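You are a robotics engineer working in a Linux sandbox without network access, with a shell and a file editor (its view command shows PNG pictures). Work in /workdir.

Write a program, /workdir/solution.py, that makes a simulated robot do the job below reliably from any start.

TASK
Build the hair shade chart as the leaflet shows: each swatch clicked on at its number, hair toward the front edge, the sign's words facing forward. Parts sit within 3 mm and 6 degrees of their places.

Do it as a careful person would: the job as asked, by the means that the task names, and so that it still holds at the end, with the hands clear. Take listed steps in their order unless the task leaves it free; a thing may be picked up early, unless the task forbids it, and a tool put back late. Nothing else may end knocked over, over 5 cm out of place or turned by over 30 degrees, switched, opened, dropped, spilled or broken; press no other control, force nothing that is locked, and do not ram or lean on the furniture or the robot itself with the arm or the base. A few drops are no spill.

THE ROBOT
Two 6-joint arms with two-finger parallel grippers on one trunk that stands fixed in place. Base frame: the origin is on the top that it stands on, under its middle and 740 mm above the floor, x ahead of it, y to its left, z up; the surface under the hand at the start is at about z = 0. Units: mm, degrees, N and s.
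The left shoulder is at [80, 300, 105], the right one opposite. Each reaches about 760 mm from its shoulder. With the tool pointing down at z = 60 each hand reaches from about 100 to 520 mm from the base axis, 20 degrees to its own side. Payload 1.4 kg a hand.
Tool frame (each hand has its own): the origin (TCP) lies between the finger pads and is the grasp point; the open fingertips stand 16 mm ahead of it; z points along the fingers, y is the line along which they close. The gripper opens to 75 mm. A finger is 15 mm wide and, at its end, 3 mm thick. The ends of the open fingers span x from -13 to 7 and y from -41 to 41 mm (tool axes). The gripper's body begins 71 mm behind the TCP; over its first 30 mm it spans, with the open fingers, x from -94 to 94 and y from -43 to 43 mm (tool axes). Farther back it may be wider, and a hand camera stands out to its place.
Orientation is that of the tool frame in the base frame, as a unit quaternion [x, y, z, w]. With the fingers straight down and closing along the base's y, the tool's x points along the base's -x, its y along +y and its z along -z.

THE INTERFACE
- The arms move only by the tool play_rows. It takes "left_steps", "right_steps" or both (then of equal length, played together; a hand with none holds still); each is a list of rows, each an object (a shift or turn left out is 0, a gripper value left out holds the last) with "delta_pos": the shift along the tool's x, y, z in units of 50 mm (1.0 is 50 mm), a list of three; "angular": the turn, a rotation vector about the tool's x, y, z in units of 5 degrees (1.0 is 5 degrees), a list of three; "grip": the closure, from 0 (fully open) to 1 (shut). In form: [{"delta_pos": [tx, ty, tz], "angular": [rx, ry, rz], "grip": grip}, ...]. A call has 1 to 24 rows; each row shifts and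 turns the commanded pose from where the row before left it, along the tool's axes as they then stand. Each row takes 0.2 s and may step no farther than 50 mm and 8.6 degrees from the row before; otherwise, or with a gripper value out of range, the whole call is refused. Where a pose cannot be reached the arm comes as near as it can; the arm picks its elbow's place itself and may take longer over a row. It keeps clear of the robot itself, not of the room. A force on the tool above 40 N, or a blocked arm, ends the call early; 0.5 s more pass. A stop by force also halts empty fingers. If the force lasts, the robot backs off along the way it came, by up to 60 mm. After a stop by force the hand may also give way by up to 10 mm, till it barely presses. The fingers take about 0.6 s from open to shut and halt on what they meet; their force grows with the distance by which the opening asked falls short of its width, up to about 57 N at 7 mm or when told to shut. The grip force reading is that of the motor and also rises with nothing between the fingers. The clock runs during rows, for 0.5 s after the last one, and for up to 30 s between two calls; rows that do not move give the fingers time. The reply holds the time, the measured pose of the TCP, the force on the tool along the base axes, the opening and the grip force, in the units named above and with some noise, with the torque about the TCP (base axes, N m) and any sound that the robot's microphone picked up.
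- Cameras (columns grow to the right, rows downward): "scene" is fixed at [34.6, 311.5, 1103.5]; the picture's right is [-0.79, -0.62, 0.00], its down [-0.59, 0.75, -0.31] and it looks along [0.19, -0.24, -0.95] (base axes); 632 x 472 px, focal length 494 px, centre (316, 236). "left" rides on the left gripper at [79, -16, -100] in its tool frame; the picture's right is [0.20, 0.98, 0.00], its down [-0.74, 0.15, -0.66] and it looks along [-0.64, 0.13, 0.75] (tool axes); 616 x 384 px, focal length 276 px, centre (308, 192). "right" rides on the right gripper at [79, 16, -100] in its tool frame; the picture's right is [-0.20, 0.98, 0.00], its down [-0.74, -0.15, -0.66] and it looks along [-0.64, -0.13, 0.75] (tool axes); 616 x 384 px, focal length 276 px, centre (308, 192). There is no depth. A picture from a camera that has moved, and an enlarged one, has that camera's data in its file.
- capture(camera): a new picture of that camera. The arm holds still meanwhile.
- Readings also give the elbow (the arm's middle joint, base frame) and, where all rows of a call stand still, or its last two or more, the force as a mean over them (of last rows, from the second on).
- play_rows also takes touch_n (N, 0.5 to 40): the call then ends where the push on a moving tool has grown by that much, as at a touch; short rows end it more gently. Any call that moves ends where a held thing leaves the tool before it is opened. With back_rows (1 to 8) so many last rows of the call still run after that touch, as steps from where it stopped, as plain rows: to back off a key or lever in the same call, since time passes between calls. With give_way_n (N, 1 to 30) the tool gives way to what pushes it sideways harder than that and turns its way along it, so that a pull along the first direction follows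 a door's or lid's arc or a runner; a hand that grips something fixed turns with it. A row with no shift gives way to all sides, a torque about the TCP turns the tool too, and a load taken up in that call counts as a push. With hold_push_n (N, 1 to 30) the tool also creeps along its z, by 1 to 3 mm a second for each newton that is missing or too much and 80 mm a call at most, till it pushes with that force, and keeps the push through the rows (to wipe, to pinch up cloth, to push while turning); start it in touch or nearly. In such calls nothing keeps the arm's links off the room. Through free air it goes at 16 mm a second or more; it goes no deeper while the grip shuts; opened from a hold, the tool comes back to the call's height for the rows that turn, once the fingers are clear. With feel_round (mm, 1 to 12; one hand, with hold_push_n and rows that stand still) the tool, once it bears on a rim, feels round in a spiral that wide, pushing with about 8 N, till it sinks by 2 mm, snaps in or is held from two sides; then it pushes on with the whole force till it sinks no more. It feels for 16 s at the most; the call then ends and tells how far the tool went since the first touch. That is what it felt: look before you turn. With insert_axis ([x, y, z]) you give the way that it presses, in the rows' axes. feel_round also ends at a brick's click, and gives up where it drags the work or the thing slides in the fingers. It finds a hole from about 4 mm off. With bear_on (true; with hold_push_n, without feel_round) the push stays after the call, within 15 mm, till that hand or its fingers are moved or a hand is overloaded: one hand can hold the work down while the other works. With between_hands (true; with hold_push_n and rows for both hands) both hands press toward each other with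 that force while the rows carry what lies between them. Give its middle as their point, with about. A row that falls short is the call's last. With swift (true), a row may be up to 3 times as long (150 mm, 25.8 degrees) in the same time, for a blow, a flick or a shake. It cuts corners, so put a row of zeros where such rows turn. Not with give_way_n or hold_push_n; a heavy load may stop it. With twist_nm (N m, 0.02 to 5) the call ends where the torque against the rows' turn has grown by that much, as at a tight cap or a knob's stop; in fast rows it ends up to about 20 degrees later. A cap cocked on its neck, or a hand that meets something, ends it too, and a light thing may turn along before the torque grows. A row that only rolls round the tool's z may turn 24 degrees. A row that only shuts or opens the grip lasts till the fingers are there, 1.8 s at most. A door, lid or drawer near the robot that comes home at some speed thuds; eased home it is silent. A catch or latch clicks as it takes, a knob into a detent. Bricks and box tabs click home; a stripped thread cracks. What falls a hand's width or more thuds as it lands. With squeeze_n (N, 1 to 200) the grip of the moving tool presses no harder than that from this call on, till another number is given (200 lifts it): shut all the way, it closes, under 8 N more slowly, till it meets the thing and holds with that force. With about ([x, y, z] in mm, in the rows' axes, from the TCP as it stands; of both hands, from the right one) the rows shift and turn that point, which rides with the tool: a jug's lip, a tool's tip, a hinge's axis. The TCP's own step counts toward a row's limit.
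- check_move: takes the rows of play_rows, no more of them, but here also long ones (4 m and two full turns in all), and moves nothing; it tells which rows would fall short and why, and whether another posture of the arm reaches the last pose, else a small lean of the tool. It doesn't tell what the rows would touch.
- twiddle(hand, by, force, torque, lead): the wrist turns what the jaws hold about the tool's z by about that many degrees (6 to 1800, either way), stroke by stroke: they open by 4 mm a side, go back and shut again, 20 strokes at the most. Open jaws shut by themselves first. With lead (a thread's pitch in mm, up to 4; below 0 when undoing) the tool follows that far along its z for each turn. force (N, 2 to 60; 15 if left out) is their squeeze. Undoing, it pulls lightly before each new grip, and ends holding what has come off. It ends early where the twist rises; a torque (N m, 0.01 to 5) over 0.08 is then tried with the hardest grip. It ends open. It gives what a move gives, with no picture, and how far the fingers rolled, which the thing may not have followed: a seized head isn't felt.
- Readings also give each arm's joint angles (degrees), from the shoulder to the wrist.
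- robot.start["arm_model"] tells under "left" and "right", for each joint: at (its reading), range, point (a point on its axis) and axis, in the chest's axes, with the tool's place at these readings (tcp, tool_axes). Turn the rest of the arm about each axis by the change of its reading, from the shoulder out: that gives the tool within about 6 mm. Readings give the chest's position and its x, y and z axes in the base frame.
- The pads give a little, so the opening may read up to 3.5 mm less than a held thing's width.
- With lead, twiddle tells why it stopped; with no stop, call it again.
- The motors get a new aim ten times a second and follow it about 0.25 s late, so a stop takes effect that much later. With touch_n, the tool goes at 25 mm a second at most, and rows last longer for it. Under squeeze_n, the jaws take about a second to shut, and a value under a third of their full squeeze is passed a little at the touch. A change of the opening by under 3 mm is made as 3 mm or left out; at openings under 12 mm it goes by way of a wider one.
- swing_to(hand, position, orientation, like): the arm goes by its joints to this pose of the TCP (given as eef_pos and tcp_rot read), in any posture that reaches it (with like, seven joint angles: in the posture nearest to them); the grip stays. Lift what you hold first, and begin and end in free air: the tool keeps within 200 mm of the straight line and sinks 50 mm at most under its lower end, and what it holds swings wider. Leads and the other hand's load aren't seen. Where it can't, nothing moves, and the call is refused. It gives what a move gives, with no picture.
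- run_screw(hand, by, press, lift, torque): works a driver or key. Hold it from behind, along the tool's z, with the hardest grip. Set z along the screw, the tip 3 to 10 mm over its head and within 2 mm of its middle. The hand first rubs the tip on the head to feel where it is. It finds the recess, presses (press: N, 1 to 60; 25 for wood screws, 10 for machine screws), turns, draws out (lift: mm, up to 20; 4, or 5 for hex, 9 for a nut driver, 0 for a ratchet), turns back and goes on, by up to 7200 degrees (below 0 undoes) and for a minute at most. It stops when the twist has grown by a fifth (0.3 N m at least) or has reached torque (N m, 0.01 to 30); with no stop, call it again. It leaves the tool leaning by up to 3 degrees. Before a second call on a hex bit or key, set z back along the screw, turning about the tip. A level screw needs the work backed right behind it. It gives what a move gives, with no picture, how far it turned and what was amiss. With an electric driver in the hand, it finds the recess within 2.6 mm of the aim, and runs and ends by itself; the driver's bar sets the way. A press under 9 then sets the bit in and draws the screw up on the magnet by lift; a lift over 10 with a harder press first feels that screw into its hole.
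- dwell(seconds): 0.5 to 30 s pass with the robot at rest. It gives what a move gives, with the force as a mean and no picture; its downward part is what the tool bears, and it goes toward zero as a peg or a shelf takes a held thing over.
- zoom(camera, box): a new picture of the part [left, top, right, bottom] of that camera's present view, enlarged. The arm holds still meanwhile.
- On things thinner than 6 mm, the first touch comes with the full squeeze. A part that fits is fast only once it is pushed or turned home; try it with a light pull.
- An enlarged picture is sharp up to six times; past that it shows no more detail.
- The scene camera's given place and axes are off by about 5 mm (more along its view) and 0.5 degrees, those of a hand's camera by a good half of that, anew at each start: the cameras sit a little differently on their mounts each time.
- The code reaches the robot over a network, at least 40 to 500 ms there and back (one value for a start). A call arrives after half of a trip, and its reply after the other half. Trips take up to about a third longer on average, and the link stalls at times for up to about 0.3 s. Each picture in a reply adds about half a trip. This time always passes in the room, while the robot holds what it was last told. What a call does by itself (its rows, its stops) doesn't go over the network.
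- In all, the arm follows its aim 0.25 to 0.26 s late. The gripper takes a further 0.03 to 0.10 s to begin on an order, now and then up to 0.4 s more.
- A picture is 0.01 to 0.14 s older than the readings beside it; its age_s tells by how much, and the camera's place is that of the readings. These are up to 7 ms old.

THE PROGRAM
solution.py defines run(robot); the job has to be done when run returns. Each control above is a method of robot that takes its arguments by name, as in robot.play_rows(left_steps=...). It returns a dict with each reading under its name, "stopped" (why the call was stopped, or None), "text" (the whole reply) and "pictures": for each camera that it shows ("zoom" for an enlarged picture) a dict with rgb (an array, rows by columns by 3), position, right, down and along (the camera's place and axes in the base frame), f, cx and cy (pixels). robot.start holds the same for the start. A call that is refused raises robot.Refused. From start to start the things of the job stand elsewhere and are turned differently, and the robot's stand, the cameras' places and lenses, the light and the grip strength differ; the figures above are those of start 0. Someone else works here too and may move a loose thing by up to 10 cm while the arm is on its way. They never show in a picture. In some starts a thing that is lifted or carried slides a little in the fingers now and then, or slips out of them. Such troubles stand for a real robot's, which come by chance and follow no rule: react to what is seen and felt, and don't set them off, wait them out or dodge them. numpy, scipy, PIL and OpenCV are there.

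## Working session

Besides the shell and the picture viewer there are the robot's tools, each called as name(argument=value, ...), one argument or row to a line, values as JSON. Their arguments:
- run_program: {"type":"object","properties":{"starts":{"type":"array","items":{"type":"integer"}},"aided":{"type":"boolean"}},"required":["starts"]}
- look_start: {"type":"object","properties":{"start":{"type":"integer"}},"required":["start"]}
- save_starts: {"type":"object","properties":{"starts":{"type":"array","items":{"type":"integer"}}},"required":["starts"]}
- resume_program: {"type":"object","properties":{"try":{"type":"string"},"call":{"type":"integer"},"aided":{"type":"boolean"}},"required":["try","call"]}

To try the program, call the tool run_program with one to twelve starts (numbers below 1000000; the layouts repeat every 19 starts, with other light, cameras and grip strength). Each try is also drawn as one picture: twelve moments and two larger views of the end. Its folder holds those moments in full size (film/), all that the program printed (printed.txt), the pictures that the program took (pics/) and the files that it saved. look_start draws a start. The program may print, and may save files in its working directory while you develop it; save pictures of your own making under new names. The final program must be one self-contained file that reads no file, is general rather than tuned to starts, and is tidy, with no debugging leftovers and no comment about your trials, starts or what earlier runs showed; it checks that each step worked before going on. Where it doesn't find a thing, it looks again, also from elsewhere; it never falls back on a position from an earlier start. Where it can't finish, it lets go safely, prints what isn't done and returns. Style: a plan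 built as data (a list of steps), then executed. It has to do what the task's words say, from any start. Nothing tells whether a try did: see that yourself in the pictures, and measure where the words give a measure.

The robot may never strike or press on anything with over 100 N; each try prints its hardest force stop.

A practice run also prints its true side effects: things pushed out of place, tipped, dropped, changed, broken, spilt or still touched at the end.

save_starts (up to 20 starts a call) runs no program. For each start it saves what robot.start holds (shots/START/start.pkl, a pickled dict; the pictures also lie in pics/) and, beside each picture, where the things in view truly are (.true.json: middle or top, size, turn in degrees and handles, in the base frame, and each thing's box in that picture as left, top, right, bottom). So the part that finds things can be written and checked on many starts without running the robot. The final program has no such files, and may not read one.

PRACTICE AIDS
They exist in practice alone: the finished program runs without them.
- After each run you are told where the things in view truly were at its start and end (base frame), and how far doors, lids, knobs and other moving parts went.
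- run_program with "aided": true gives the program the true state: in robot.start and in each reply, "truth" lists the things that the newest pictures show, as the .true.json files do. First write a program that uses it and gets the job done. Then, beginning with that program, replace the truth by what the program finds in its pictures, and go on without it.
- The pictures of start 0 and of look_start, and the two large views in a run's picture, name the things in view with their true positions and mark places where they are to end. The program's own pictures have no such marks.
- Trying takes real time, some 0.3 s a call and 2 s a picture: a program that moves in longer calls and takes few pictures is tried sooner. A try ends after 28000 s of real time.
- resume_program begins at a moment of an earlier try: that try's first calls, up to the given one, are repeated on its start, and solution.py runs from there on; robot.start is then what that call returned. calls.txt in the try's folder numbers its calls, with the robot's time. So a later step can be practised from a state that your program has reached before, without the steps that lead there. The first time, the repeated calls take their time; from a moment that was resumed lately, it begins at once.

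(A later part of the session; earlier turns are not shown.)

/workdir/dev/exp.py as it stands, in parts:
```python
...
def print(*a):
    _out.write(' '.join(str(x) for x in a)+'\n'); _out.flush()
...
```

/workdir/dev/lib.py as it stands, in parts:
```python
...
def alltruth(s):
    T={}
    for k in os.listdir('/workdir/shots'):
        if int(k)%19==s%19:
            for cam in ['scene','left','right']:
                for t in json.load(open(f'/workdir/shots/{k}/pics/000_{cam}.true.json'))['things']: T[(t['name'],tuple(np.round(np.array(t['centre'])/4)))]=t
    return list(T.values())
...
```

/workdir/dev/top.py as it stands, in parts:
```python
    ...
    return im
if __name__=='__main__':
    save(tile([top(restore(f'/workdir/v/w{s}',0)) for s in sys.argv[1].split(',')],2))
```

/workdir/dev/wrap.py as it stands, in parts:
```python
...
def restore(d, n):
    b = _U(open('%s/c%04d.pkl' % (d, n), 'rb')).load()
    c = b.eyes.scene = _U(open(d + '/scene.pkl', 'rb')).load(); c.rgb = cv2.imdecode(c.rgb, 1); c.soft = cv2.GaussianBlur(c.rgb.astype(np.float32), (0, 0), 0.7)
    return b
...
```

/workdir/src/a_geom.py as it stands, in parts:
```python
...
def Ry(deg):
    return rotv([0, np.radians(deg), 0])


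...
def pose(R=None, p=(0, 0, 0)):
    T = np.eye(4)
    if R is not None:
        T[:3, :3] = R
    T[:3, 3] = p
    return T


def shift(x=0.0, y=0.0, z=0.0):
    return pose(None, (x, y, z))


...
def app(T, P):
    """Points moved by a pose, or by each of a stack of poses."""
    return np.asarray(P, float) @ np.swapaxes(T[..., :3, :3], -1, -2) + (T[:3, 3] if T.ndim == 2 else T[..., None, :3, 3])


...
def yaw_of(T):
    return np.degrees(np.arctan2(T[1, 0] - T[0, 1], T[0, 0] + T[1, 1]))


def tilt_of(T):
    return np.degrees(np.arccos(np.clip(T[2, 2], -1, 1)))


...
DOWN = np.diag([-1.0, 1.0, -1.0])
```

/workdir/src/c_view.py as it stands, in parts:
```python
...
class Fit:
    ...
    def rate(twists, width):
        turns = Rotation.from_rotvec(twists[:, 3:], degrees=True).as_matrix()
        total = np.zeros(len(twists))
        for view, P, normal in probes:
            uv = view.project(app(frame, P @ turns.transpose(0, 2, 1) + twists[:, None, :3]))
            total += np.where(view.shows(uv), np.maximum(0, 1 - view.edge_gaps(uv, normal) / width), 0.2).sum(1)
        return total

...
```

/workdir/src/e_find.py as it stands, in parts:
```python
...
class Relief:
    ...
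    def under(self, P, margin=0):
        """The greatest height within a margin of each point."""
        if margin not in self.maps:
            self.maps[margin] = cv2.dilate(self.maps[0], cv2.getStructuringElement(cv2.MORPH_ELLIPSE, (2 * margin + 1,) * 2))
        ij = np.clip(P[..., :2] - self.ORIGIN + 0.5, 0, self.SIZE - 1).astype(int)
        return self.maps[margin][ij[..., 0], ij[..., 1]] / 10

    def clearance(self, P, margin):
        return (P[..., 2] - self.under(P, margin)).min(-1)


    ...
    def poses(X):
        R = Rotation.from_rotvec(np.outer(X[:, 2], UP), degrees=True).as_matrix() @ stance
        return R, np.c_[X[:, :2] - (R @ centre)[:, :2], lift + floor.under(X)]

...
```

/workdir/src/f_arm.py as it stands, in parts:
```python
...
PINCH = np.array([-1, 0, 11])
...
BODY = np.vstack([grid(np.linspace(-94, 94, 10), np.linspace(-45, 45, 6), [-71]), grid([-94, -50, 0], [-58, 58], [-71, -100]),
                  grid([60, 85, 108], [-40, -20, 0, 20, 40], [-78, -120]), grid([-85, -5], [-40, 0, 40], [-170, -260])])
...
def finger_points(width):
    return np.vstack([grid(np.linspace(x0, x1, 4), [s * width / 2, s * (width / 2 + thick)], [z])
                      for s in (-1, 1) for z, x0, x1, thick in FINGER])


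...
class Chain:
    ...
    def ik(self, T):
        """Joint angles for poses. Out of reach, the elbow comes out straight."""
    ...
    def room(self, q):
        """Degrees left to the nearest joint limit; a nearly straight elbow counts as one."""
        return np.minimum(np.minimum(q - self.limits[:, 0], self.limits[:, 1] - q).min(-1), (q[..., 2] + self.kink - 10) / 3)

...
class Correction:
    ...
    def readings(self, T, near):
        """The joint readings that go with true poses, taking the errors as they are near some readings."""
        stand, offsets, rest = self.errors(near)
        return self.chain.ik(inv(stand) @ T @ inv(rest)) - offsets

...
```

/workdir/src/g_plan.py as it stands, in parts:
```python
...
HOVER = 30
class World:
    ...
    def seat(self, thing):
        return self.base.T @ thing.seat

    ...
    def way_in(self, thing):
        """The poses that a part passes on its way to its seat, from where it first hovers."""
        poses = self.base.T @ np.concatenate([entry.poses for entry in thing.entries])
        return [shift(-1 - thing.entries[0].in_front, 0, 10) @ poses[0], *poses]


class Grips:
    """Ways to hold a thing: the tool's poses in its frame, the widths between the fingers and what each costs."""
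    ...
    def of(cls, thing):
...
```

```bash
cd /workdir/dev && cat > why.py <<'EOF'
exec(open('lib.py').read())
def why(b,name):
    w=b.world; t=[p for p in w.parts if name in p.name][0]
    for p in w.parts[:w.parts.index(t)]: p.T=w.seat(p); p.seated=True
    relief=w.relief(t); G=Grips.of(t); print(t.name,t.T[:3,3],yaw_of(t.T),tilt_of(t.T))
    for arm in b.arms:
        tools=t.T@G.poses; ok=np.flatnonzero((tools[:,2,2]<-.1)&(np.abs(tools[:,2,1])<.6))
        near = np.clip(arm.chain.ik(pose(Ry(-15) @ DOWN, t.T[:3, 3])), *arm.chain.limits.T)
        q=arm.correction.readings(np.array([t.T,shift(z=HOVER)@t.T])[:,None]@G.poses[ok],near); room=arm.chain.room(q).min(0)
        print(arm.hand,'best room',room.max(), 'take',G.rate(arm,t.T,[shift(z=HOVER)@t.T],relief).min(),'seat',G.rate(arm,w.seat(t),w.way_in(t),relief).min())
        for k,qq,r in zip(ok,q[0],room):
            if r>-1:
                f=app(tools[k],finger_points(G.widths[k]+2)); f2=app(tools[k],finger_points(G.widths[k]+9)); B=app(tools[k],BODY); c=B[:,2]-relief.under(B,10)
                print('  ',app(G.poses[k],PINCH),'z',tools[k][:3,2],'q',np.round(qq),'room %.1f fing %.1f body %.0f/%.0f'%(r,min(relief.clearance(f,1),relief.clearance(f2,1)),c.min(),relief.clearance(B,3)),BODY[c.argmin()],np.round(B[c.argmin()]))
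if __name__=='__main__':
    b=restore(f'/workdir/v/w{sys.argv[1]}',0); why(b,sys.argv[2]); print(b.arms[1].chain.limits.T)
EOF
python why.py 25 warm | cut -c1-190 | head -20; python why.py 8008 6.4 | cut -c1-190
```

```text
warm strip [476.76 461.65   6.79] 12.123938101565518 6.1306519393970795
left best room 2.721790354052075 take inf seat 0.004347168339744059
   [32.1 52.  12.5] z [-0.21  0.59 -0.78] q [ -9.  64.  44.  81. 130. -83.] room 0.5 fing 5.7 body 17/17 [-94.  58. -71.] [582. 410.  17.]
   [32.1 52.  12.5] z [-0.22  0.69 -0.69] q [ -7.  66.  45.  80. 137. -80.] room 2.2 fing 5.1 body 1/1 [-94.  58. -71.] [580. 410.   1.]
   [32.1 52.  12.5] z [-0.23  0.78 -0.59] q [ -6.  68.  46.  80. 144. -77.] room 2.7 fing 4.7 body -15/-15 [-94.  58. -71.] [578. 412. -15.]
   [32.1 52.  12.5] z [-0.23  0.85 -0.48] q [ -5.  72.  44.  82. 152. -73.] room 1.6 fing -3.9 body -31/-31 [-94.  58. -71.] [575. 417. -31.]
right best room -3.344698027480671 take inf seat 0.004364652938516798
[[-148.  -88.    2.  -88.    2. -118.]
 [ 173.  118.  175.   88.  178.  118.]]
swatch 6.4 [ 143.96 -233.93    6.  ] 157.8357882232183 1.9090959104164224e-06
left best room 20.484840568764202 take inf seat 0.12560650184568506
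   [-1.   0.   9.5] z [ 0.24 -0.1  -0.97] q [  90.   58.   45.   70.  104. -116.] room 2.3 fing -70.1 body -74/-69 [-73.11  45.   -71.  ] [  44. -242.   76.]
   [-1.   0.   9.5] z [ 0.35 -0.14 -0.92] q [  92.   54.   55.   62.  111. -114.] room 3.6 fing 4.2 body -78/-77 [-52.22  45.   -71.  ] [  55. -246.   72.]
   [-1.   0.   9.5] z [ 0.46 -0.19 -0.87] q [  94.   52.   62.   54.  119. -113.] room 4.5 fing 3.9 body -89/-88 [-52.22  45.   -71.  ] [  49. -244.   61.]
   [-1.   0.   9.5] z [ 0.56 -0.23 -0.79] q [  96.   51.   68.   47.  126. -113.] room 4.9 fing -79.7 body -101/-99 [-52.22  45.   -71.  ] [  44. -242.   49.]
   [-1.   0.   9.5] z [ 0.65 -0.27 -0.71] q [  97.   51.   73.   40.  133. -113.] room 4.7 fing -4.5 body -111/-111 [-50.  58. -71.] [  37. -253.   39.]
   [-1.   0.   9.5] z [ 0.73 -0.3  -0.61] q [  99.   52.   77.   33.  141. -114.] room 3.5 fing -74.7 body -123/-123 [-50.  58. -71.] [  35. -252.   27.]
   [-1.   0.   9.5] z [ 0.8  -0.33 -0.5 ] q [  99.   53.   80.   24.  148. -117.] room 1.0 fing -81.8 body -136/-136 [-50.  58. -71.] [  35. -252.   14.]
   [-1.   0.   9.5] z [ 0.92 -0.37 -0.13] q [ 99.  48.  94. -24. 165.  27.] room 13.4 fing -11.4 body -197/-125 [ 73.11 -45.   -71.  ] [  44. -242.  -47.]
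   [-1.   0.   9.5] z [ 0.89 -0.36 -0.26] q [ 98.  46.  88.   2. 159.  43.] room 19.0 fing -55.9 body -145/-114 [ 31.33 -45.   -71.  ] [  47. -243.    5.]
   [-1.   0.   9.5] z [ 0.86 -0.35 -0.38] q [ 96.  46.  81.  18. 152.  51.] room 18.2 fing -73.1 body -133/-104 [ 31.33 -45.   -71.  ] [  46. -243.   17.]
   [-1.   0.   9.5] z [ 0.8  -0.33 -0.5 ] q [ 94.  47.  75.  29. 145.  55.] room 15.8 fing -66.2 body -122/-94 [ 31.33 -45.   -71.  ] [  47. -243.   28.]
   [-1.   0.   9.5] z [ 0.73 -0.3  -0.61] q [ 92.  48.  68.  39. 138.  57.] room 13.2 fing -81.1 body -110/-94 [ 31.33 -45.   -71.  ] [  49. -244.   40.]
   [-1.   0.   9.5] z [ 0.65 -0.27 -0.71] q [ 90.  50.  60.  48. 131.  58.] room 10.2 fing -74.4 body -99/-85 [ 31.33 -45.   -71.  ] [  53. -245.   51.]
   [-1.   0.   9.5] z [ 0.56 -0.23 -0.79] q [ 88.  54.  51.  57. 124.  58.] room 6.4 fing 2.0 body -89/-76 [ 31.33 -45.   -71.  ] [  58. -247.   61.]
   [-4.   0.   9.5] z [ 0.24 -0.1  -0.97] q [  89.   58.   44.   71.  104. -116.] room 2.0 fing -70.1 body -74/-69 [-73.11  45.   -71.  ] [  47. -243.   76.]
   [-4.   0.   9.5] z [ 0.35 -0.14 -0.92] q [  92.   54.   54.   62.  111. -115.] room 3.3 fing -77.7 body -78/-77 [-52.22  45.   -71.  ] [  58. -247.   72.]
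   [-4.   0.   9.5] z [ 0.46 -0.19 -0.87] q [  94.   52.   62.   54.  119. -114.] room 4.1 fing 3.9 body -89/-88 [-52.22  45.   -71.  ] [  52. -245.   61.]
   [-4.   0.   9.5] z [ 0.56 -0.23 -0.79] q [  95.   51.   68.   47.  126. -113.] room 4.5 fing -79.7 body -101/-99 [-52.22  45.   -71.  ] [  47. -243.   49.]
   [-4.   0.   9.5] z [ 0.65 -0.27 -0.71] q [  97.   51.   72.   40.  133. -114.] room 4.2 fing -87.1 body -113/-111 [-52.22  45.   -71.  ] [  43. -242.   37.]
   [-4.   0.   9.5] z [ 0.73 -0.3  -0.61] q [  98.   52.   77.   32.  141. -115.] room 3.0 fing -74.7 body -123/-123 [-50.  58. -71.] [  38. -253.   27.]
   [-4.   0.   9.5] z [ 0.8  -0.33 -0.5 ] q [  99.   53.   80.   23.  148. -118.] room 0.3 fing -81.8 body -136/-136 [-50.  58. -71.] [  37. -253.   14.]
   [-4.   0.   9.5] z [ 0.92 -0.37 -0.13] q [ 98.  48.  94. -24. 164.  27.] room 13.7 fing -11.4 body -218/-125 [ 94. -45. -71.] [  44. -242.  -68.]
   [-4.   0.   9.5] z [ 0.89 -0.36 -0.26] q [ 97.  46.  88.   1. 159.  42.] room 19.2 fing -55.9 body -165/-114 [ 52.22 -45.   -71.  ] [  45. -242.  -15.]
   [-4.   0.   9.5] z [ 0.86 -0.35 -0.38] q [ 96.  46.  81.  17. 152.  50.] room 18.2 fing -73.1 body -133/-104 [ 31.33 -45.   -71.  ] [  49. -244.   17.]
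   [-4.   0.   9.5] z [ 0.8  -0.33 -0.5 ] q [ 94.  47.  74.  29. 145.  54.] room 15.7 fing -88.7 body -122/-94 [ 31.33 -45.   -71.  ] [  50. -244.   28.]
   [-4.   0.   9.5] z [ 0.73 -0.3  -0.61] q [ 92.  48.  68.  39. 138.  57.] room 13.1 fing -81.1 body -110/-94 [ 31.33 -45.   -71.  ] [  52. -245.   40.]
   [-4.   0.   9.5] z [ 0.65 -0.27 -0.71] q [ 90.  51.  60.  48. 131.  58.] room 10.1 fing 1.8 body -99/-85 [ 31.33 -45.   -71.  ] [  56. -247.   51.]
   [-4.   0.   9.5] z [ 0.56 -0.23 -0.79] q [ 88.  54.  50.  57. 124.  58.] room 6.1 fing -84.6 body -102/-89 [ 52.22 -45.   -71.  ] [  45. -242.   48.]
   [-28.    0.    6.5] z [ 0.35 -0.14 -0.92] q [  89.   57.   50.   63.  111. -117.] room 0.6 fing -90.6 body -97/-97 [-94.  45. -71.] [  44. -242.   53.]
   [-28.    0.    6.5] z [ 0.46 -0.19 -0.87] q [  91.   54.   58.   54.  118. -117.] room 1.2 fing 0.9 body -113/-113 [-94.  58. -71.] [  35. -252.   37.]
   [-28.    0.    6.5] z [ 0.56 -0.23 -0.79] q [  93.   53.   65.   46.  125. -117.] room 1.3 fing -98.5 body -129/-129 [-94.  58. -71.] [  33. -252.   21.]
   [-28.    0.    6.5] z [ 0.65 -0.27 -0.71] q [  94.   52.   71.   38.  133. -117.] room 0.7 fing -108.5 body -145/-145 [-94.  58. -71.] [  33. -252.    5.]
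   [-28.    0.    6.5] z [ 0.73 -0.3  -0.61] q [  95.   53.   76.   29.  140. -119.] room -1.0 fing -119.0 body -161/-161 [-94.  58. -71.] [  35. -252.  -11.]
   [-28.    0.    6.5] z [ 0.92 -0.37 -0.13] q [ 96.  50.  93. -29. 162.  22.] room 16.2 fing -144.4 body -234/-221 [108. -40. -78.] [  60. -243.  -84.]
   [-28.    0.    6.5] z [ 0.89 -0.36 -0.26] q [ 95.  48.  87.  -4. 157.  37.] room 20.5 fing -134.3 body -208/-188 [ 94. -45. -71.] [  57. -247.  -58.]
   [-28.    0.    6.5] z [ 0.86 -0.35 -0.38] q [ 93.  47.  80.  13. 151.  46.] room 17.9 fing -124.1 body -194/-155 [ 94. -45. -71.] [  49. -244.  -44.]
   [-28.    0.    6.5] z [ 0.8  -0.33 -0.5 ] q [ 91.  48.  73.  26. 144.  50.] room 15.3 fing -114.2 body -161/-143 [ 73.11 -45.   -71.  ] [  53. -245.  -11.]
   [-28.    0.    6.5] z [ 0.73 -0.3  -0.61] q [ 90.  50.  65.  37. 137.  53.] room 12.4 fing -1.3 body -146/-130 [ 73.11 -45.   -71.  ] [  51. -245.    4.]
   [-28.    0.    6.5] z [ 0.65 -0.27 -0.71] q [ 88.  53.  56.  47. 130.  55.] room 8.8 fing -1.3 body -132/-117 [ 73.11 -45.   -71.  ] [  51. -245.   18.]
   [-28.    0.    6.5] z [ 0.56 -0.23 -0.79] q [ 85.  58.  44.  57. 123.  55.] room 3.8 fing -1.1 body -118/-105 [ 73.11 -45.   -71.  ] [  52. -245.   32.]
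right best room 25.33658723467967 take inf seat 0.12672304331209183
   [-1.   0.   9.5] z [-0.12  0.05 -0.99] q [  47.  -40.  152.   69.   82. -107.] room 10.5 fing -51.2 body -49/-47 [-31.33  45.   -71.  ] [ 110. -269.  101.]
   [-1.   0.   9.5] z [-0. -0. -1.] q [ 62. -43. 154.  68.  89. -93.] room 13.0 fing 4.6 body -53/-53 [-31.33  45.   -71.  ] [ 100. -265.   97.]
   [-1.   0.   9.5] z [ 0.12 -0.05 -0.99] q [ 76. -42. 155.  66.  97. -78.] room 14.0 fing 4.4 body -65/-60 [-94.  58. -71.] [  28. -249.   85.]
   [-1.   0.   9.5] z [ 0.24 -0.1  -0.97] q [ 89. -37. 156.  65. 103. -65.] room 14.6 fing -70.1 body -74/-69 [-73.11  45.   -71.  ] [  44. -242.   76.]
   [-1.   0.   9.5] z [ 0.35 -0.14 -0.92] q [ 99. -29. 156.  64. 108. -53.] room 15.1 fing 4.2 body -78/-77 [-52.22  45.   -71.  ] [  55. -246.   72.]
   [-1.   0.   9.5] z [ 0.46 -0.19 -0.87] q [107. -20. 156.  62. 112. -44.] room 15.9 fing 3.9 body -89/-88 [-52.22  45.   -71.  ] [  49. -244.   61.]
   [-1.   0.   9.5] z [ 0.56 -0.23 -0.79] q [113.  -9. 155.  61. 115. -35.] room 17.0 fing -79.7 body -101/-99 [-52.22  45.   -71.  ] [  44. -242.   49.]
   [-1.   0.   9.5] z [ 0.65 -0.27 -0.71] q [117.   2. 154.  59. 117. -28.] room 18.1 fing -4.5 body -111/-111 [-50.  58. -71.] [  37. -253.   39.]
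   [-1.   0.   9.5] z [ 0.73 -0.3  -0.61] q [120.  13. 152.  59. 118. -22.] room 19.0 fing -74.7 body -123/-123 [-50.  58. -71.] [  35. -252.   27.]
   [-1.   0.   9.5] z [ 0.8  -0.33 -0.5 ] q [121.  24. 150.  59. 120. -17.] room 19.5 fing -81.8 body -136/-136 [-50.  58. -71.] [  35. -252.   14.]
   [-1.   0.   9.5] z [ 0.86 -0.35 -0.38] q [123.  34. 147.  60. 121. -12.] room 19.5 fing -31.8 body -148/-148 [-50.  58. -71.] [  35. -252.    2.]
   [-1.   0.   9.5] z [ 0.89 -0.36 -0.26] q [123.  45. 143.  62. 122.  -7.] room 18.8 fing -43.8 body -203/-161 [-94.  58. -71.] [  27. -249.  -53.]
   [-1.   0.   9.5] z [ 0.92 -0.37 -0.13] q [123.  54. 140.  65. 124.  -2.] room 17.4 fing -55.1 body -216/-216 [-94.  58. -71.] [  36. -253.  -66.]
   [-1.   0.   9.5] z [ 0.56 -0.23 -0.79] q [ 81. -38. 155.  71. 125. 109.] room 8.7 fing 2.0 body -89/-76 [ 31.33 -45.   -71.  ] [  58. -247.   61.]
   [-1.   0.   9.5] z [ 0.46 -0.19 -0.87] q [ 67. -44. 154.  67. 119.  92.] room 13.9 fing -77.2 body -90/-80 [ 52.22 -45.   -71.  ] [  47. -243.   60.]
   [-1.   0.   9.5] z [ 0.35 -0.14 -0.92] q [ 52. -45. 154.  63. 110.  76.] room 17.7 fing 2.7 body -79/-71 [ 52.22 -45.   -71.  ] [  53. -246.   71.]
   [-1.   0.   9.5] z [ 0.24 -0.1  -0.97] q [ 39. -42. 153.  61. 102.  64.] room 19.8 fing 3.2 body -69/-69 [ 52.22 -45.   -71.  ] [  61. -249.   81.]
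   [-1.   0.   9.5] z [ 0.12 -0.05 -0.99] q [ 28. -37. 151.  60.  95.  54.] room 20.7 fing 3.9 body -63/-60 [ 73.11 -45.   -71.  ] [  50. -244.   87.]
   [-1.   0.   9.5] z [-0. -0. -1.] q [ 20. -30. 149.  59.  89.  46.] room 20.7 fing 4.6 body -53/-53 [ 10.44 -45.   -71.  ] [ 117. -272.   97.]
   [-1.   0.   9.5] z [-0.12  0.05 -0.99] q [ 14. -22. 147.  60.  84.  40.] room 20.1 fing 4.4 body -49/-46 [ 31.33 -45.   -71.  ] [ 108. -268.  101.]
   [-1.   0.   9.5] z [-0.24  0.1  -0.97] q [ 10. -13. 144.  61.  81.  34.] room 19.0 fing 4.3 body -42/-42 [ 52.22 -45.   -71.  ] [ 100. -265.  108.]
   [-1.   0.   9.5] z [-0.35  0.14 -0.92] q [  7.  -5. 141.  62.  78.  30.] room 17.6 fing 4.2 body -38/-30 [ 52.22 -45.   -71.  ] [ 111. -269.  112.]
   [-1.   0.   9.5] z [-0.46  0.19 -0.87] q [  4.   4. 138.  64.  76.  26.] room 15.9 fing 3.9 body -26/-16 [ 73.11 -45.   -71.  ] [ 106. -267.  124.]
   [-1.   0.   9.5] z [-0.56  0.23 -0.79] q [  2.  12. 135.  66.  74.  23.] room 13.9 fing 3.1 body -12/18 [ 94. -45. -71.] [ 104. -266.  138.]
   [-1.   0.   9.5] z [-0.65  0.27 -0.71] q [  1.  20. 132.  69.  73.  20.] room 11.7 fing 2.5 body 2/2 [-94.  58. -71.] [ 281. -227.    8.]
   [-1.   0.   9.5] z [-0.73  0.3  -0.61] q [ -0.  28. 129.  72.  72.  17.] room 9.3 fing 2.0 body -14/-14 [-94.  58. -71.] [ 279. -226.   -8.]
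   [-1.   0.   9.5] z [-0.8   0.33 -0.5 ] q [ -1.  36. 126.  75.  71.  14.] room 6.8 fing -5.3 body -30/-30 [-94.  58. -71.] [ 276. -225.  -24.]
   [-1.   0.   9.5] z [-0.86  0.35 -0.38] q [ -1.  44. 123.  78.  70.  11.] room 4.1 fing -17.8 body -45/-45 [-94.  58. -71.] [ 270. -223.  -39.]
   [-1.   0.   9.5] z [-0.89  0.36 -0.26] q [ -2.  51. 120.  82.  69.   8.] room 1.4 fing -29.8 body -59/-59 [-94.  58. -71.] [ 262. -220.  -53.]
   [-4.   0.   9.5] z [-0.12  0.05 -0.99] q [  46.  -40.  152.   69.   82. -109.] room 8.9 fing -51.2 body -49/-47 [-31.33  45.   -71.  ] [ 113. -270.  101.]
   [-4.   0.   9.5] z [-0. -0. -1.] q [ 60. -43. 154.  68.  89. -95.] room 13.1 fing -58.5 body -53/-53 [-31.33  45.   -71.  ] [ 103. -266.   97.]
   [-4.   0.   9.5] z [ 0.12 -0.05 -0.99] q [ 74. -42. 155.  66.  97. -80.] room 14.1 fing 4.4 body -65/-60 [-94.  58. -71.] [  30. -250.   85.]
   [-4.   0.   9.5] z [ 0.24 -0.1  -0.97] q [ 87. -38. 156.  65. 103. -67.] room 14.6 fing -70.1 body -74/-69 [-73.11  45.   -71.  ] [  47. -243.   76.]
   [-4.   0.   9.5] z [ 0.35 -0.14 -0.92] q [ 98. -30. 157.  64. 108. -55.] room 15.2 fing -77.7 body -78/-77 [-52.22  45.   -71.  ] [  58. -247.   72.]
   [-4.   0.   9.5] z [ 0.46 -0.19 -0.87] q [106. -21. 157.  62. 112. -45.] room 16.0 fing 3.9 body -89/-88 [-52.22  45.   -71.  ] [  52. -245.   61.]
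   [-4.   0.   9.5] z [ 0.56 -0.23 -0.79] q [112. -10. 156.  60. 115. -36.] room 17.1 fing -79.7 body -101/-99 [-52.22  45.   -71.  ] [  47. -243.   49.]
   [-4.   0.   9.5] z [ 0.65 -0.27 -0.71] q [116.   1. 155.  59. 117. -29.] room 18.3 fing -87.1 body -113/-111 [-52.22  45.   -71.  ] [  43. -242.   37.]
   [-4.   0.   9.5] z [ 0.73 -0.3  -0.61] q [119.  13. 153.  59. 119. -23.] room 19.3 fing -74.7 body -123/-123 [-50.  58. -71.] [  38. -253.   27.]
   [-4.   0.   9.5] z [ 0.8  -0.33 -0.5 ] q [121.  24. 150.  59. 120. -18.] room 19.9 fing -81.8 body -136/-136 [-50.  58. -71.] [  37. -253.   14.]
   [-4.   0.   9.5] z [ 0.86 -0.35 -0.38] q [122.  34. 147.  60. 122. -12.] room 20.0 fing -31.8 body -148/-148 [-50.  58. -71.] [  38. -253.    2.]
   [-4.   0.   9.5] z [ 0.89 -0.36 -0.26] q [122.  44. 144.  62. 123.  -7.] room 19.4 fing -43.8 body -203/-161 [-94.  58. -71.] [  30. -250.  -53.]
   [-4.   0.   9.5] z [ 0.92 -0.37 -0.13] q [122.  54. 140.  64. 124.  -2.] room 18.0 fing -55.1 body -216/-216 [-94.  45. -71.] [  44. -242.  -66.]
   [-4.   0.   9.5] z [ 0.56 -0.23 -0.79] q [ 79. -38. 155.  70. 126. 107.] room 9.9 fing -84.6 body -102/-89 [ 52.22 -45.   -71.  ] [  45. -242.   48.]
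   [-4.   0.   9.5] z [ 0.46 -0.19 -0.87] q [ 65. -44. 155.  66. 119.  90.] room 14.8 fing -77.2 body -90/-80 [ 52.22 -45.   -71.  ] [  50. -244.   60.]
   [-4.   0.   9.5] z [ 0.35 -0.14 -0.92] q [ 50. -45. 154.  63. 110.  74.] room 18.4 fing 2.7 body -79/-71 [ 52.22 -45.   -71.  ] [  56. -247.   71.]
   [-4.   0.   9.5] z [ 0.24 -0.1  -0.97] q [ 37. -42. 153.  60. 102.  62.] room 20.4 fing 3.2 body -74/-69 [ 73.11 -45.   -71.  ] [  45. -242.   76.]
   [-4.   0.   9.5] z [ 0.12 -0.05 -0.99] q [ 27. -36. 151.  59.  95.  52.] room 21.1 fing 3.9 body -63/-60 [ 73.11 -45.   -71.  ] [  53. -245.   87.]
   [-4.   0.   9.5] z [-0. -0. -1.] q [ 20. -29. 149.  59.  89.  45.] room 21.0 fing 4.6 body -53/-53 [ 31.33 -45.   -71.  ] [ 101. -265.   97.]
   [-4.   0.   9.5] z [-0.12  0.05 -0.99] q [ 14. -21. 146.  59.  84.  39.] room 20.3 fing 4.4 body -49/-46 [ 31.33 -45.   -71.  ] [ 111. -269.  101.]
   [-4.   0.   9.5] z [-0.24  0.1  -0.97] q [  9. -13. 144.  61.  81.  34.] room 19.1 fing 4.3 body -42/-36 [ 52.22 -45.   -71.  ] [ 103. -266.  108.]
   [-4.   0.   9.5] z [-0.35  0.14 -0.92] q [  6.  -4. 141.  62.  78.  30.] room 17.6 fing 4.2 body -38/-30 [ 52.22 -45.   -71.  ] [ 114. -270.  112.]
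   [-4.   0.   9.5] z [-0.46  0.19 -0.87] q [  4.   4. 138.  64.  76.  26.] room 15.8 fing 3.9 body -26/-16 [ 73.11 -45.   -71.  ] [ 109. -268.  124.]
   [-4.   0.   9.5] z [-0.56  0.23 -0.79] q [  2.  13. 135.  66.  74.  22.] room 13.8 fing 3.1 body -12/18 [ 94. -45. -71.] [ 107. -268.  138.]
   [-4.   0.   9.5] z [-0.65  0.27 -0.71] q [  0.  21. 131.  69.  73.  19.] room 11.5 fing 2.5 body 2/2 [-94.  58. -71.] [ 284. -228.    8.]
   [-4.   0.   9.5] z [-0.73  0.3  -0.61] q [ -1.  29. 128.  72.  72.  16.] room 9.0 fing 2.0 body -14/-14 [-94.  58. -71.] [ 282. -228.   -8.]
   [-4.   0.   9.5] z [-0.8   0.33 -0.5 ] q [ -1.  37. 125.  75.  71.  14.] room 6.4 fing -5.3 body -30/-30 [-94.  58. -71.] [ 278. -226.  -24.]
   [-4.   0.   9.5] z [-0.86  0.35 -0.38] q [ -2.  44. 122.  79.  70.  11.] room 3.7 fing -17.8 body -45/-45 [-94.  58. -71.] [ 273. -224.  -39.]
   [-4.   0.   9.5] z [-0.89  0.36 -0.26] q [ -2.  52. 119.  82.  69.   8.] room 0.9 fing -29.8 body -59/-59 [-94.  58. -71.] [ 265. -221.  -53.]
   [-28.    0.    6.5] z [-0. -0. -1.] q [  46.  -40.  154.   65.   89. -109.] room 8.8 fing 1.5 body -56/-56 [-52.22  45.   -71.  ] [ 105. -267.   94.]
   [-28.    0.    6.5] z [ 0.12 -0.05 -0.99] q [ 59. -43. 156.  64.  97. -96.] room 16.3 fing 1.3 body -68/-68 [-94.  45. -71.] [  58. -247.   82.]
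   [-28.    0.    6.5] z [ 0.24 -0.1  -0.97] q [ 73. -41. 158.  63. 104. -82.] room 16.9 fing -79.9 body -82/-82 [-94.  45. -71.] [  50. -244.   68.]
   [-28.    0.    6.5] z [ 0.35 -0.14 -0.92] q [ 85. -35. 159.  62. 111. -68.] room 15.8 fing -90.6 body -97/-97 [-94.  45. -71.] [  44. -242.   53.]
   [-28.    0.    6.5] z [ 0.46 -0.19 -0.87] q [ 95. -27. 160.  60. 115. -56.] room 15.1 fing 0.9 body -113/-113 [-94.  58. -71.] [  35. -252.   37.]
   [-28.    0.    6.5] z [ 0.56 -0.23 -0.79] q [103. -15. 160.  58. 119. -46.] room 15.1 fing -98.5 body -129/-129 [-94.  58. -71.] [  33. -252.   21.]
   [-28.    0.    6.5] z [ 0.65 -0.27 -0.71] q [108.  -3. 159.  55. 122. -37.] room 15.9 fing -108.5 body -145/-145 [-94.  58. -71.] [  33. -252.    5.]
   [-28.    0.    6.5] z [ 0.73 -0.3  -0.61] q [112.   9. 157.  54. 124. -29.] room 17.6 fing -119.0 body -161/-161 [-94.  58. -71.] [  35. -252.  -11.]
   [-28.    0.    6.5] z [ 0.8  -0.33 -0.5 ] q [115.  22. 155.  53. 125. -22.] room 20.0 fing -129.8 body -177/-177 [-94.  45. -71.] [  44. -242.  -27.]
   [-28.    0.    6.5] z [ 0.86 -0.35 -0.38] q [116.  33. 152.  54. 127. -16.] room 22.5 fing -140.8 body -192/-192 [-94.  45. -71.] [  50. -244.  -42.]
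   [-28.    0.    6.5] z [ 0.89 -0.36 -0.26] q [117.  45. 148.  56. 128. -10.] room 24.8 fing -151.6 body -206/-206 [-94.  45. -71.] [  57. -247.  -56.]
   [-28.    0.    6.5] z [ 0.92 -0.37 -0.13] q [116.  55. 144.  59. 130.  -4.] room 23.4 fing -188.1 body -219/-219 [-94.  45. -71.] [  66. -251.  -69.]
   [-28.    0.    6.5] z [ 0.65 -0.27 -0.71] q [ 77. -37. 158.  67. 133. 106.] room 11.7 fing -1.3 body -132/-117 [ 73.11 -45.   -71.  ] [  51. -245.   18.]
   [-28.    0.    6.5] z [ 0.56 -0.23 -0.79] q [ 64. -44. 157.  62. 126.  88.] room 17.9 fing -1.1 body -118/-105 [ 73.11 -45.   -71.  ] [  52. -245.   32.]
   [-28.    0.    6.5] z [ 0.46 -0.19 -0.87] q [ 50. -46. 156.  58. 117.  73.] room 19.0 fing -0.7 body -104/-93 [ 73.11 -45.   -71.  ] [  56. -246.   46.]
   [-28.    0.    6.5] z [ 0.35 -0.14 -0.92] q [ 37. -44. 154.  56. 108.  61.] room 20.7 fing -0.3 body -90/-82 [ 73.11 -45.   -71.  ] [  60. -248.   60.]
   [-28.    0.    6.5] z [ 0.24 -0.1  -0.97] q [ 27. -38. 152.  55. 100.  52.] room 22.9 fing 0.2 body -83/-77 [ 94. -45. -71.] [  48. -244.   67.]
   [-28.    0.    6.5] z [ 0.12 -0.05 -0.99] q [ 19. -31. 150.  55.  94.  45.] room 25.3 fing 0.9 body -69/-66 [ 94. -45. -71.] [  56. -247.   81.]
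   [-28.    0.    6.5] z [-0. -0. -1.] q [ 13. -23. 147.  56.  89.  39.] room 24.3 fing 1.5 body -56/-56 [ 52.22 -45.   -71.  ] [ 104. -266.   94.]
   [-28.    0.    6.5] z [-0.12  0.05 -0.99] q [  9. -15. 143.  57.  85.  34.] room 22.8 fing 1.3 body -49/-47 [ 52.22 -45.   -71.  ] [ 114. -270.  101.]
   [-28.    0.    6.5] z [-0.24  0.1  -0.97] q [  6.  -7. 140.  59.  82.  30.] room 20.8 fing 1.2 body -39/-34 [ 73.11 -45.   -71.  ] [ 106. -267.  111.]
   [-28.    0.    6.5] z [-0.35  0.14 -0.92] q [  3.   1. 136.  62.  79.  27.] room 18.5 fing 1.1 body -25/-25 [ 94. -45. -71.] [ 101. -265.  125.]
   [-28.    0.    6.5] z [-0.46  0.19 -0.87] q [  1.   9. 133.  64.  77.  23.] room 15.9 fing 0.8 body -19/26 [ 94. -45. -71.] [ 115. -271.  131.]
   [-28.    0.    6.5] z [-0.56  0.23 -0.79] q [ -1.  17. 129.  68.  76.  20.] room 13.1 fing 0.0 body 4/10 [-94.  58. -71.] [ 306. -237.   21.]
   [-28.    0.    6.5] z [-0.65  0.27 -0.71] q [ -2.  25. 126.  71.  74.  18.] room 10.1 fing -0.6 body -12/-6 [-94.  58. -71.] [ 306. -237.    5.]
   [-28.    0.    6.5] z [-0.73  0.3  -0.61] q [ -3.  33. 122.  75.  73.  15.] room 7.1 fing -1.1 body -28/-22 [-94.  58. -71.] [ 304. -237.  -11.]
   [-28.    0.    6.5] z [-0.8   0.33 -0.5 ] q [ -3.  40. 119.  78.  72.  13.] room 3.9 fing -8.3 body -38/-38 [-94.  58. -71.] [ 301. -235.  -27.]
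   [-28.    0.    6.5] z [-0.86  0.35 -0.38] q [ -3.  47. 115.  82.  72.  10.] room 0.6 fing -20.8 body -53/-48 [-94.  58. -71.] [ 295. -233.  -42.]
[[-148.  -88.    2.  -88.    2. -118.]
 [ 173.  118.  175.   88.  178.  118.]]
```

```bash
cd /workdir/dev && python - <<'EOF'
exec(open('lib.py').read())
for s in range(19):
    T=alltruth(s); f=lambda t:'(%.0f,%.0f,%.0f|%.0f)'%(*t['centre'],t.get('turn',t.get('yaw',0)) if not isinstance(t.get('turn'),list) else t['turn'][-1])
    if s==0: print(T[1])
    print(s,'strips',*[f(t) for t in T if 'strip' in t['name']],'posts',*[f(t) for t in T if 'post' in t['name']],'sw',sum('swatch' in t['name'] for t in T))
EOF
```

```text
{'name': 'sign post', 'centre': [451.0, -373.0, 41.0], 'size': [18.0, 18.0, 70.0], 'yaw': 137.0, 'tilt': 0, 'foot_top_z': [6.0, 76.0], 'box': [226, 149, 255, 192]}
0 strips (338,381,16|-89) (230,380,16|-89) (516,453,15|54) posts (451,-373,41|137) (295,-406,35|-128) sw 9
1 strips (335,430,16|-90) (227,430,16|-90) (485,483,17|-101) posts (536,-249,9|-89) (435,-304,41|99) sw 9
2 strips (332,336,16|95) (227,380,16|-90) (443,380,16|-90) posts (539,-335,9|-57) (330,-373,41|97) sw 11
3 strips (335,380,16|-90) (227,380,16|-90) (517,445,15|120) posts (378,-404,35|65) (431,-414,35|96) sw 11
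4 strips (335,380,16|-90) (227,380,16|-90) (443,380,16|-90) posts (439,-223,41|103) (331,-359,41|45) sw 9
5 strips (339,383,16|-91) (231,386,16|-91) (447,461,16|95) posts (439,-156,41|57) (437,-364,41|176) sw 9
6 strips (337,391,16|-89) (229,389,16|-89) (486,462,17|-78) posts (445,-198,41|-20) (297,-335,41|-43) sw 9
7 strips (335,380,16|-90) (227,380,16|-90) (443,380,16|-90) posts (331,-414,9|-77) (314,-337,41|12) sw 9
8 strips (335,380,16|-90) (227,380,16|-90) (443,380,16|-90) posts (466,-410,9|-90) (250,-406,35|131) sw 11
9 strips (285,430,16|-90) (177,430,16|-90) (393,430,16|-90) posts (392,-221,41|139) (172,-356,35|-62) sw 10
10 strips (336,373,16|-90) (228,373,16|-90) (471,428,16|-85) posts (480,-422,9|-138) (297,-339,41|-136) sw 9
11 strips (335,380,16|-90) (227,380,16|-90) (443,380,16|-90) posts (229,-407,35|-68) (427,-363,41|7) sw 10
12 strips (337,359,16|-89) (229,357,16|-89) (513,404,15|71) posts (348,-393,41|92) (305,-452,35|-93) sw 9
13 strips (335,330,16|-90) (227,330,16|-90) (443,330,16|-90) posts (434,-397,41|2) (450,-455,35|48) sw 9
14 strips (341,362,16|-90) (233,363,16|-90) (449,362,16|-90) posts (216,-460,35|93) (546,-407,9|69) sw 11
15 strips (335,330,16|-90) (227,330,16|-90) (473,369,16|75) posts (447,-464,35|31) (331,-453,35|34) sw 9
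16 strips (335,330,16|-90) (227,330,16|-90) (518,401,14|83) posts (280,-463,35|-43) (394,-459,35|-25) sw 10
17 strips (335,380,16|-90) (227,380,16|-90) (443,380,16|-90) posts (530,-294,9|-1) (375,-428,9|-104) sw 9
18 strips (335,380,16|-90) (227,380,16|-90) (443,380,16|-90) posts (435,-369,41|44) (349,-328,41|-82) sw 9
```

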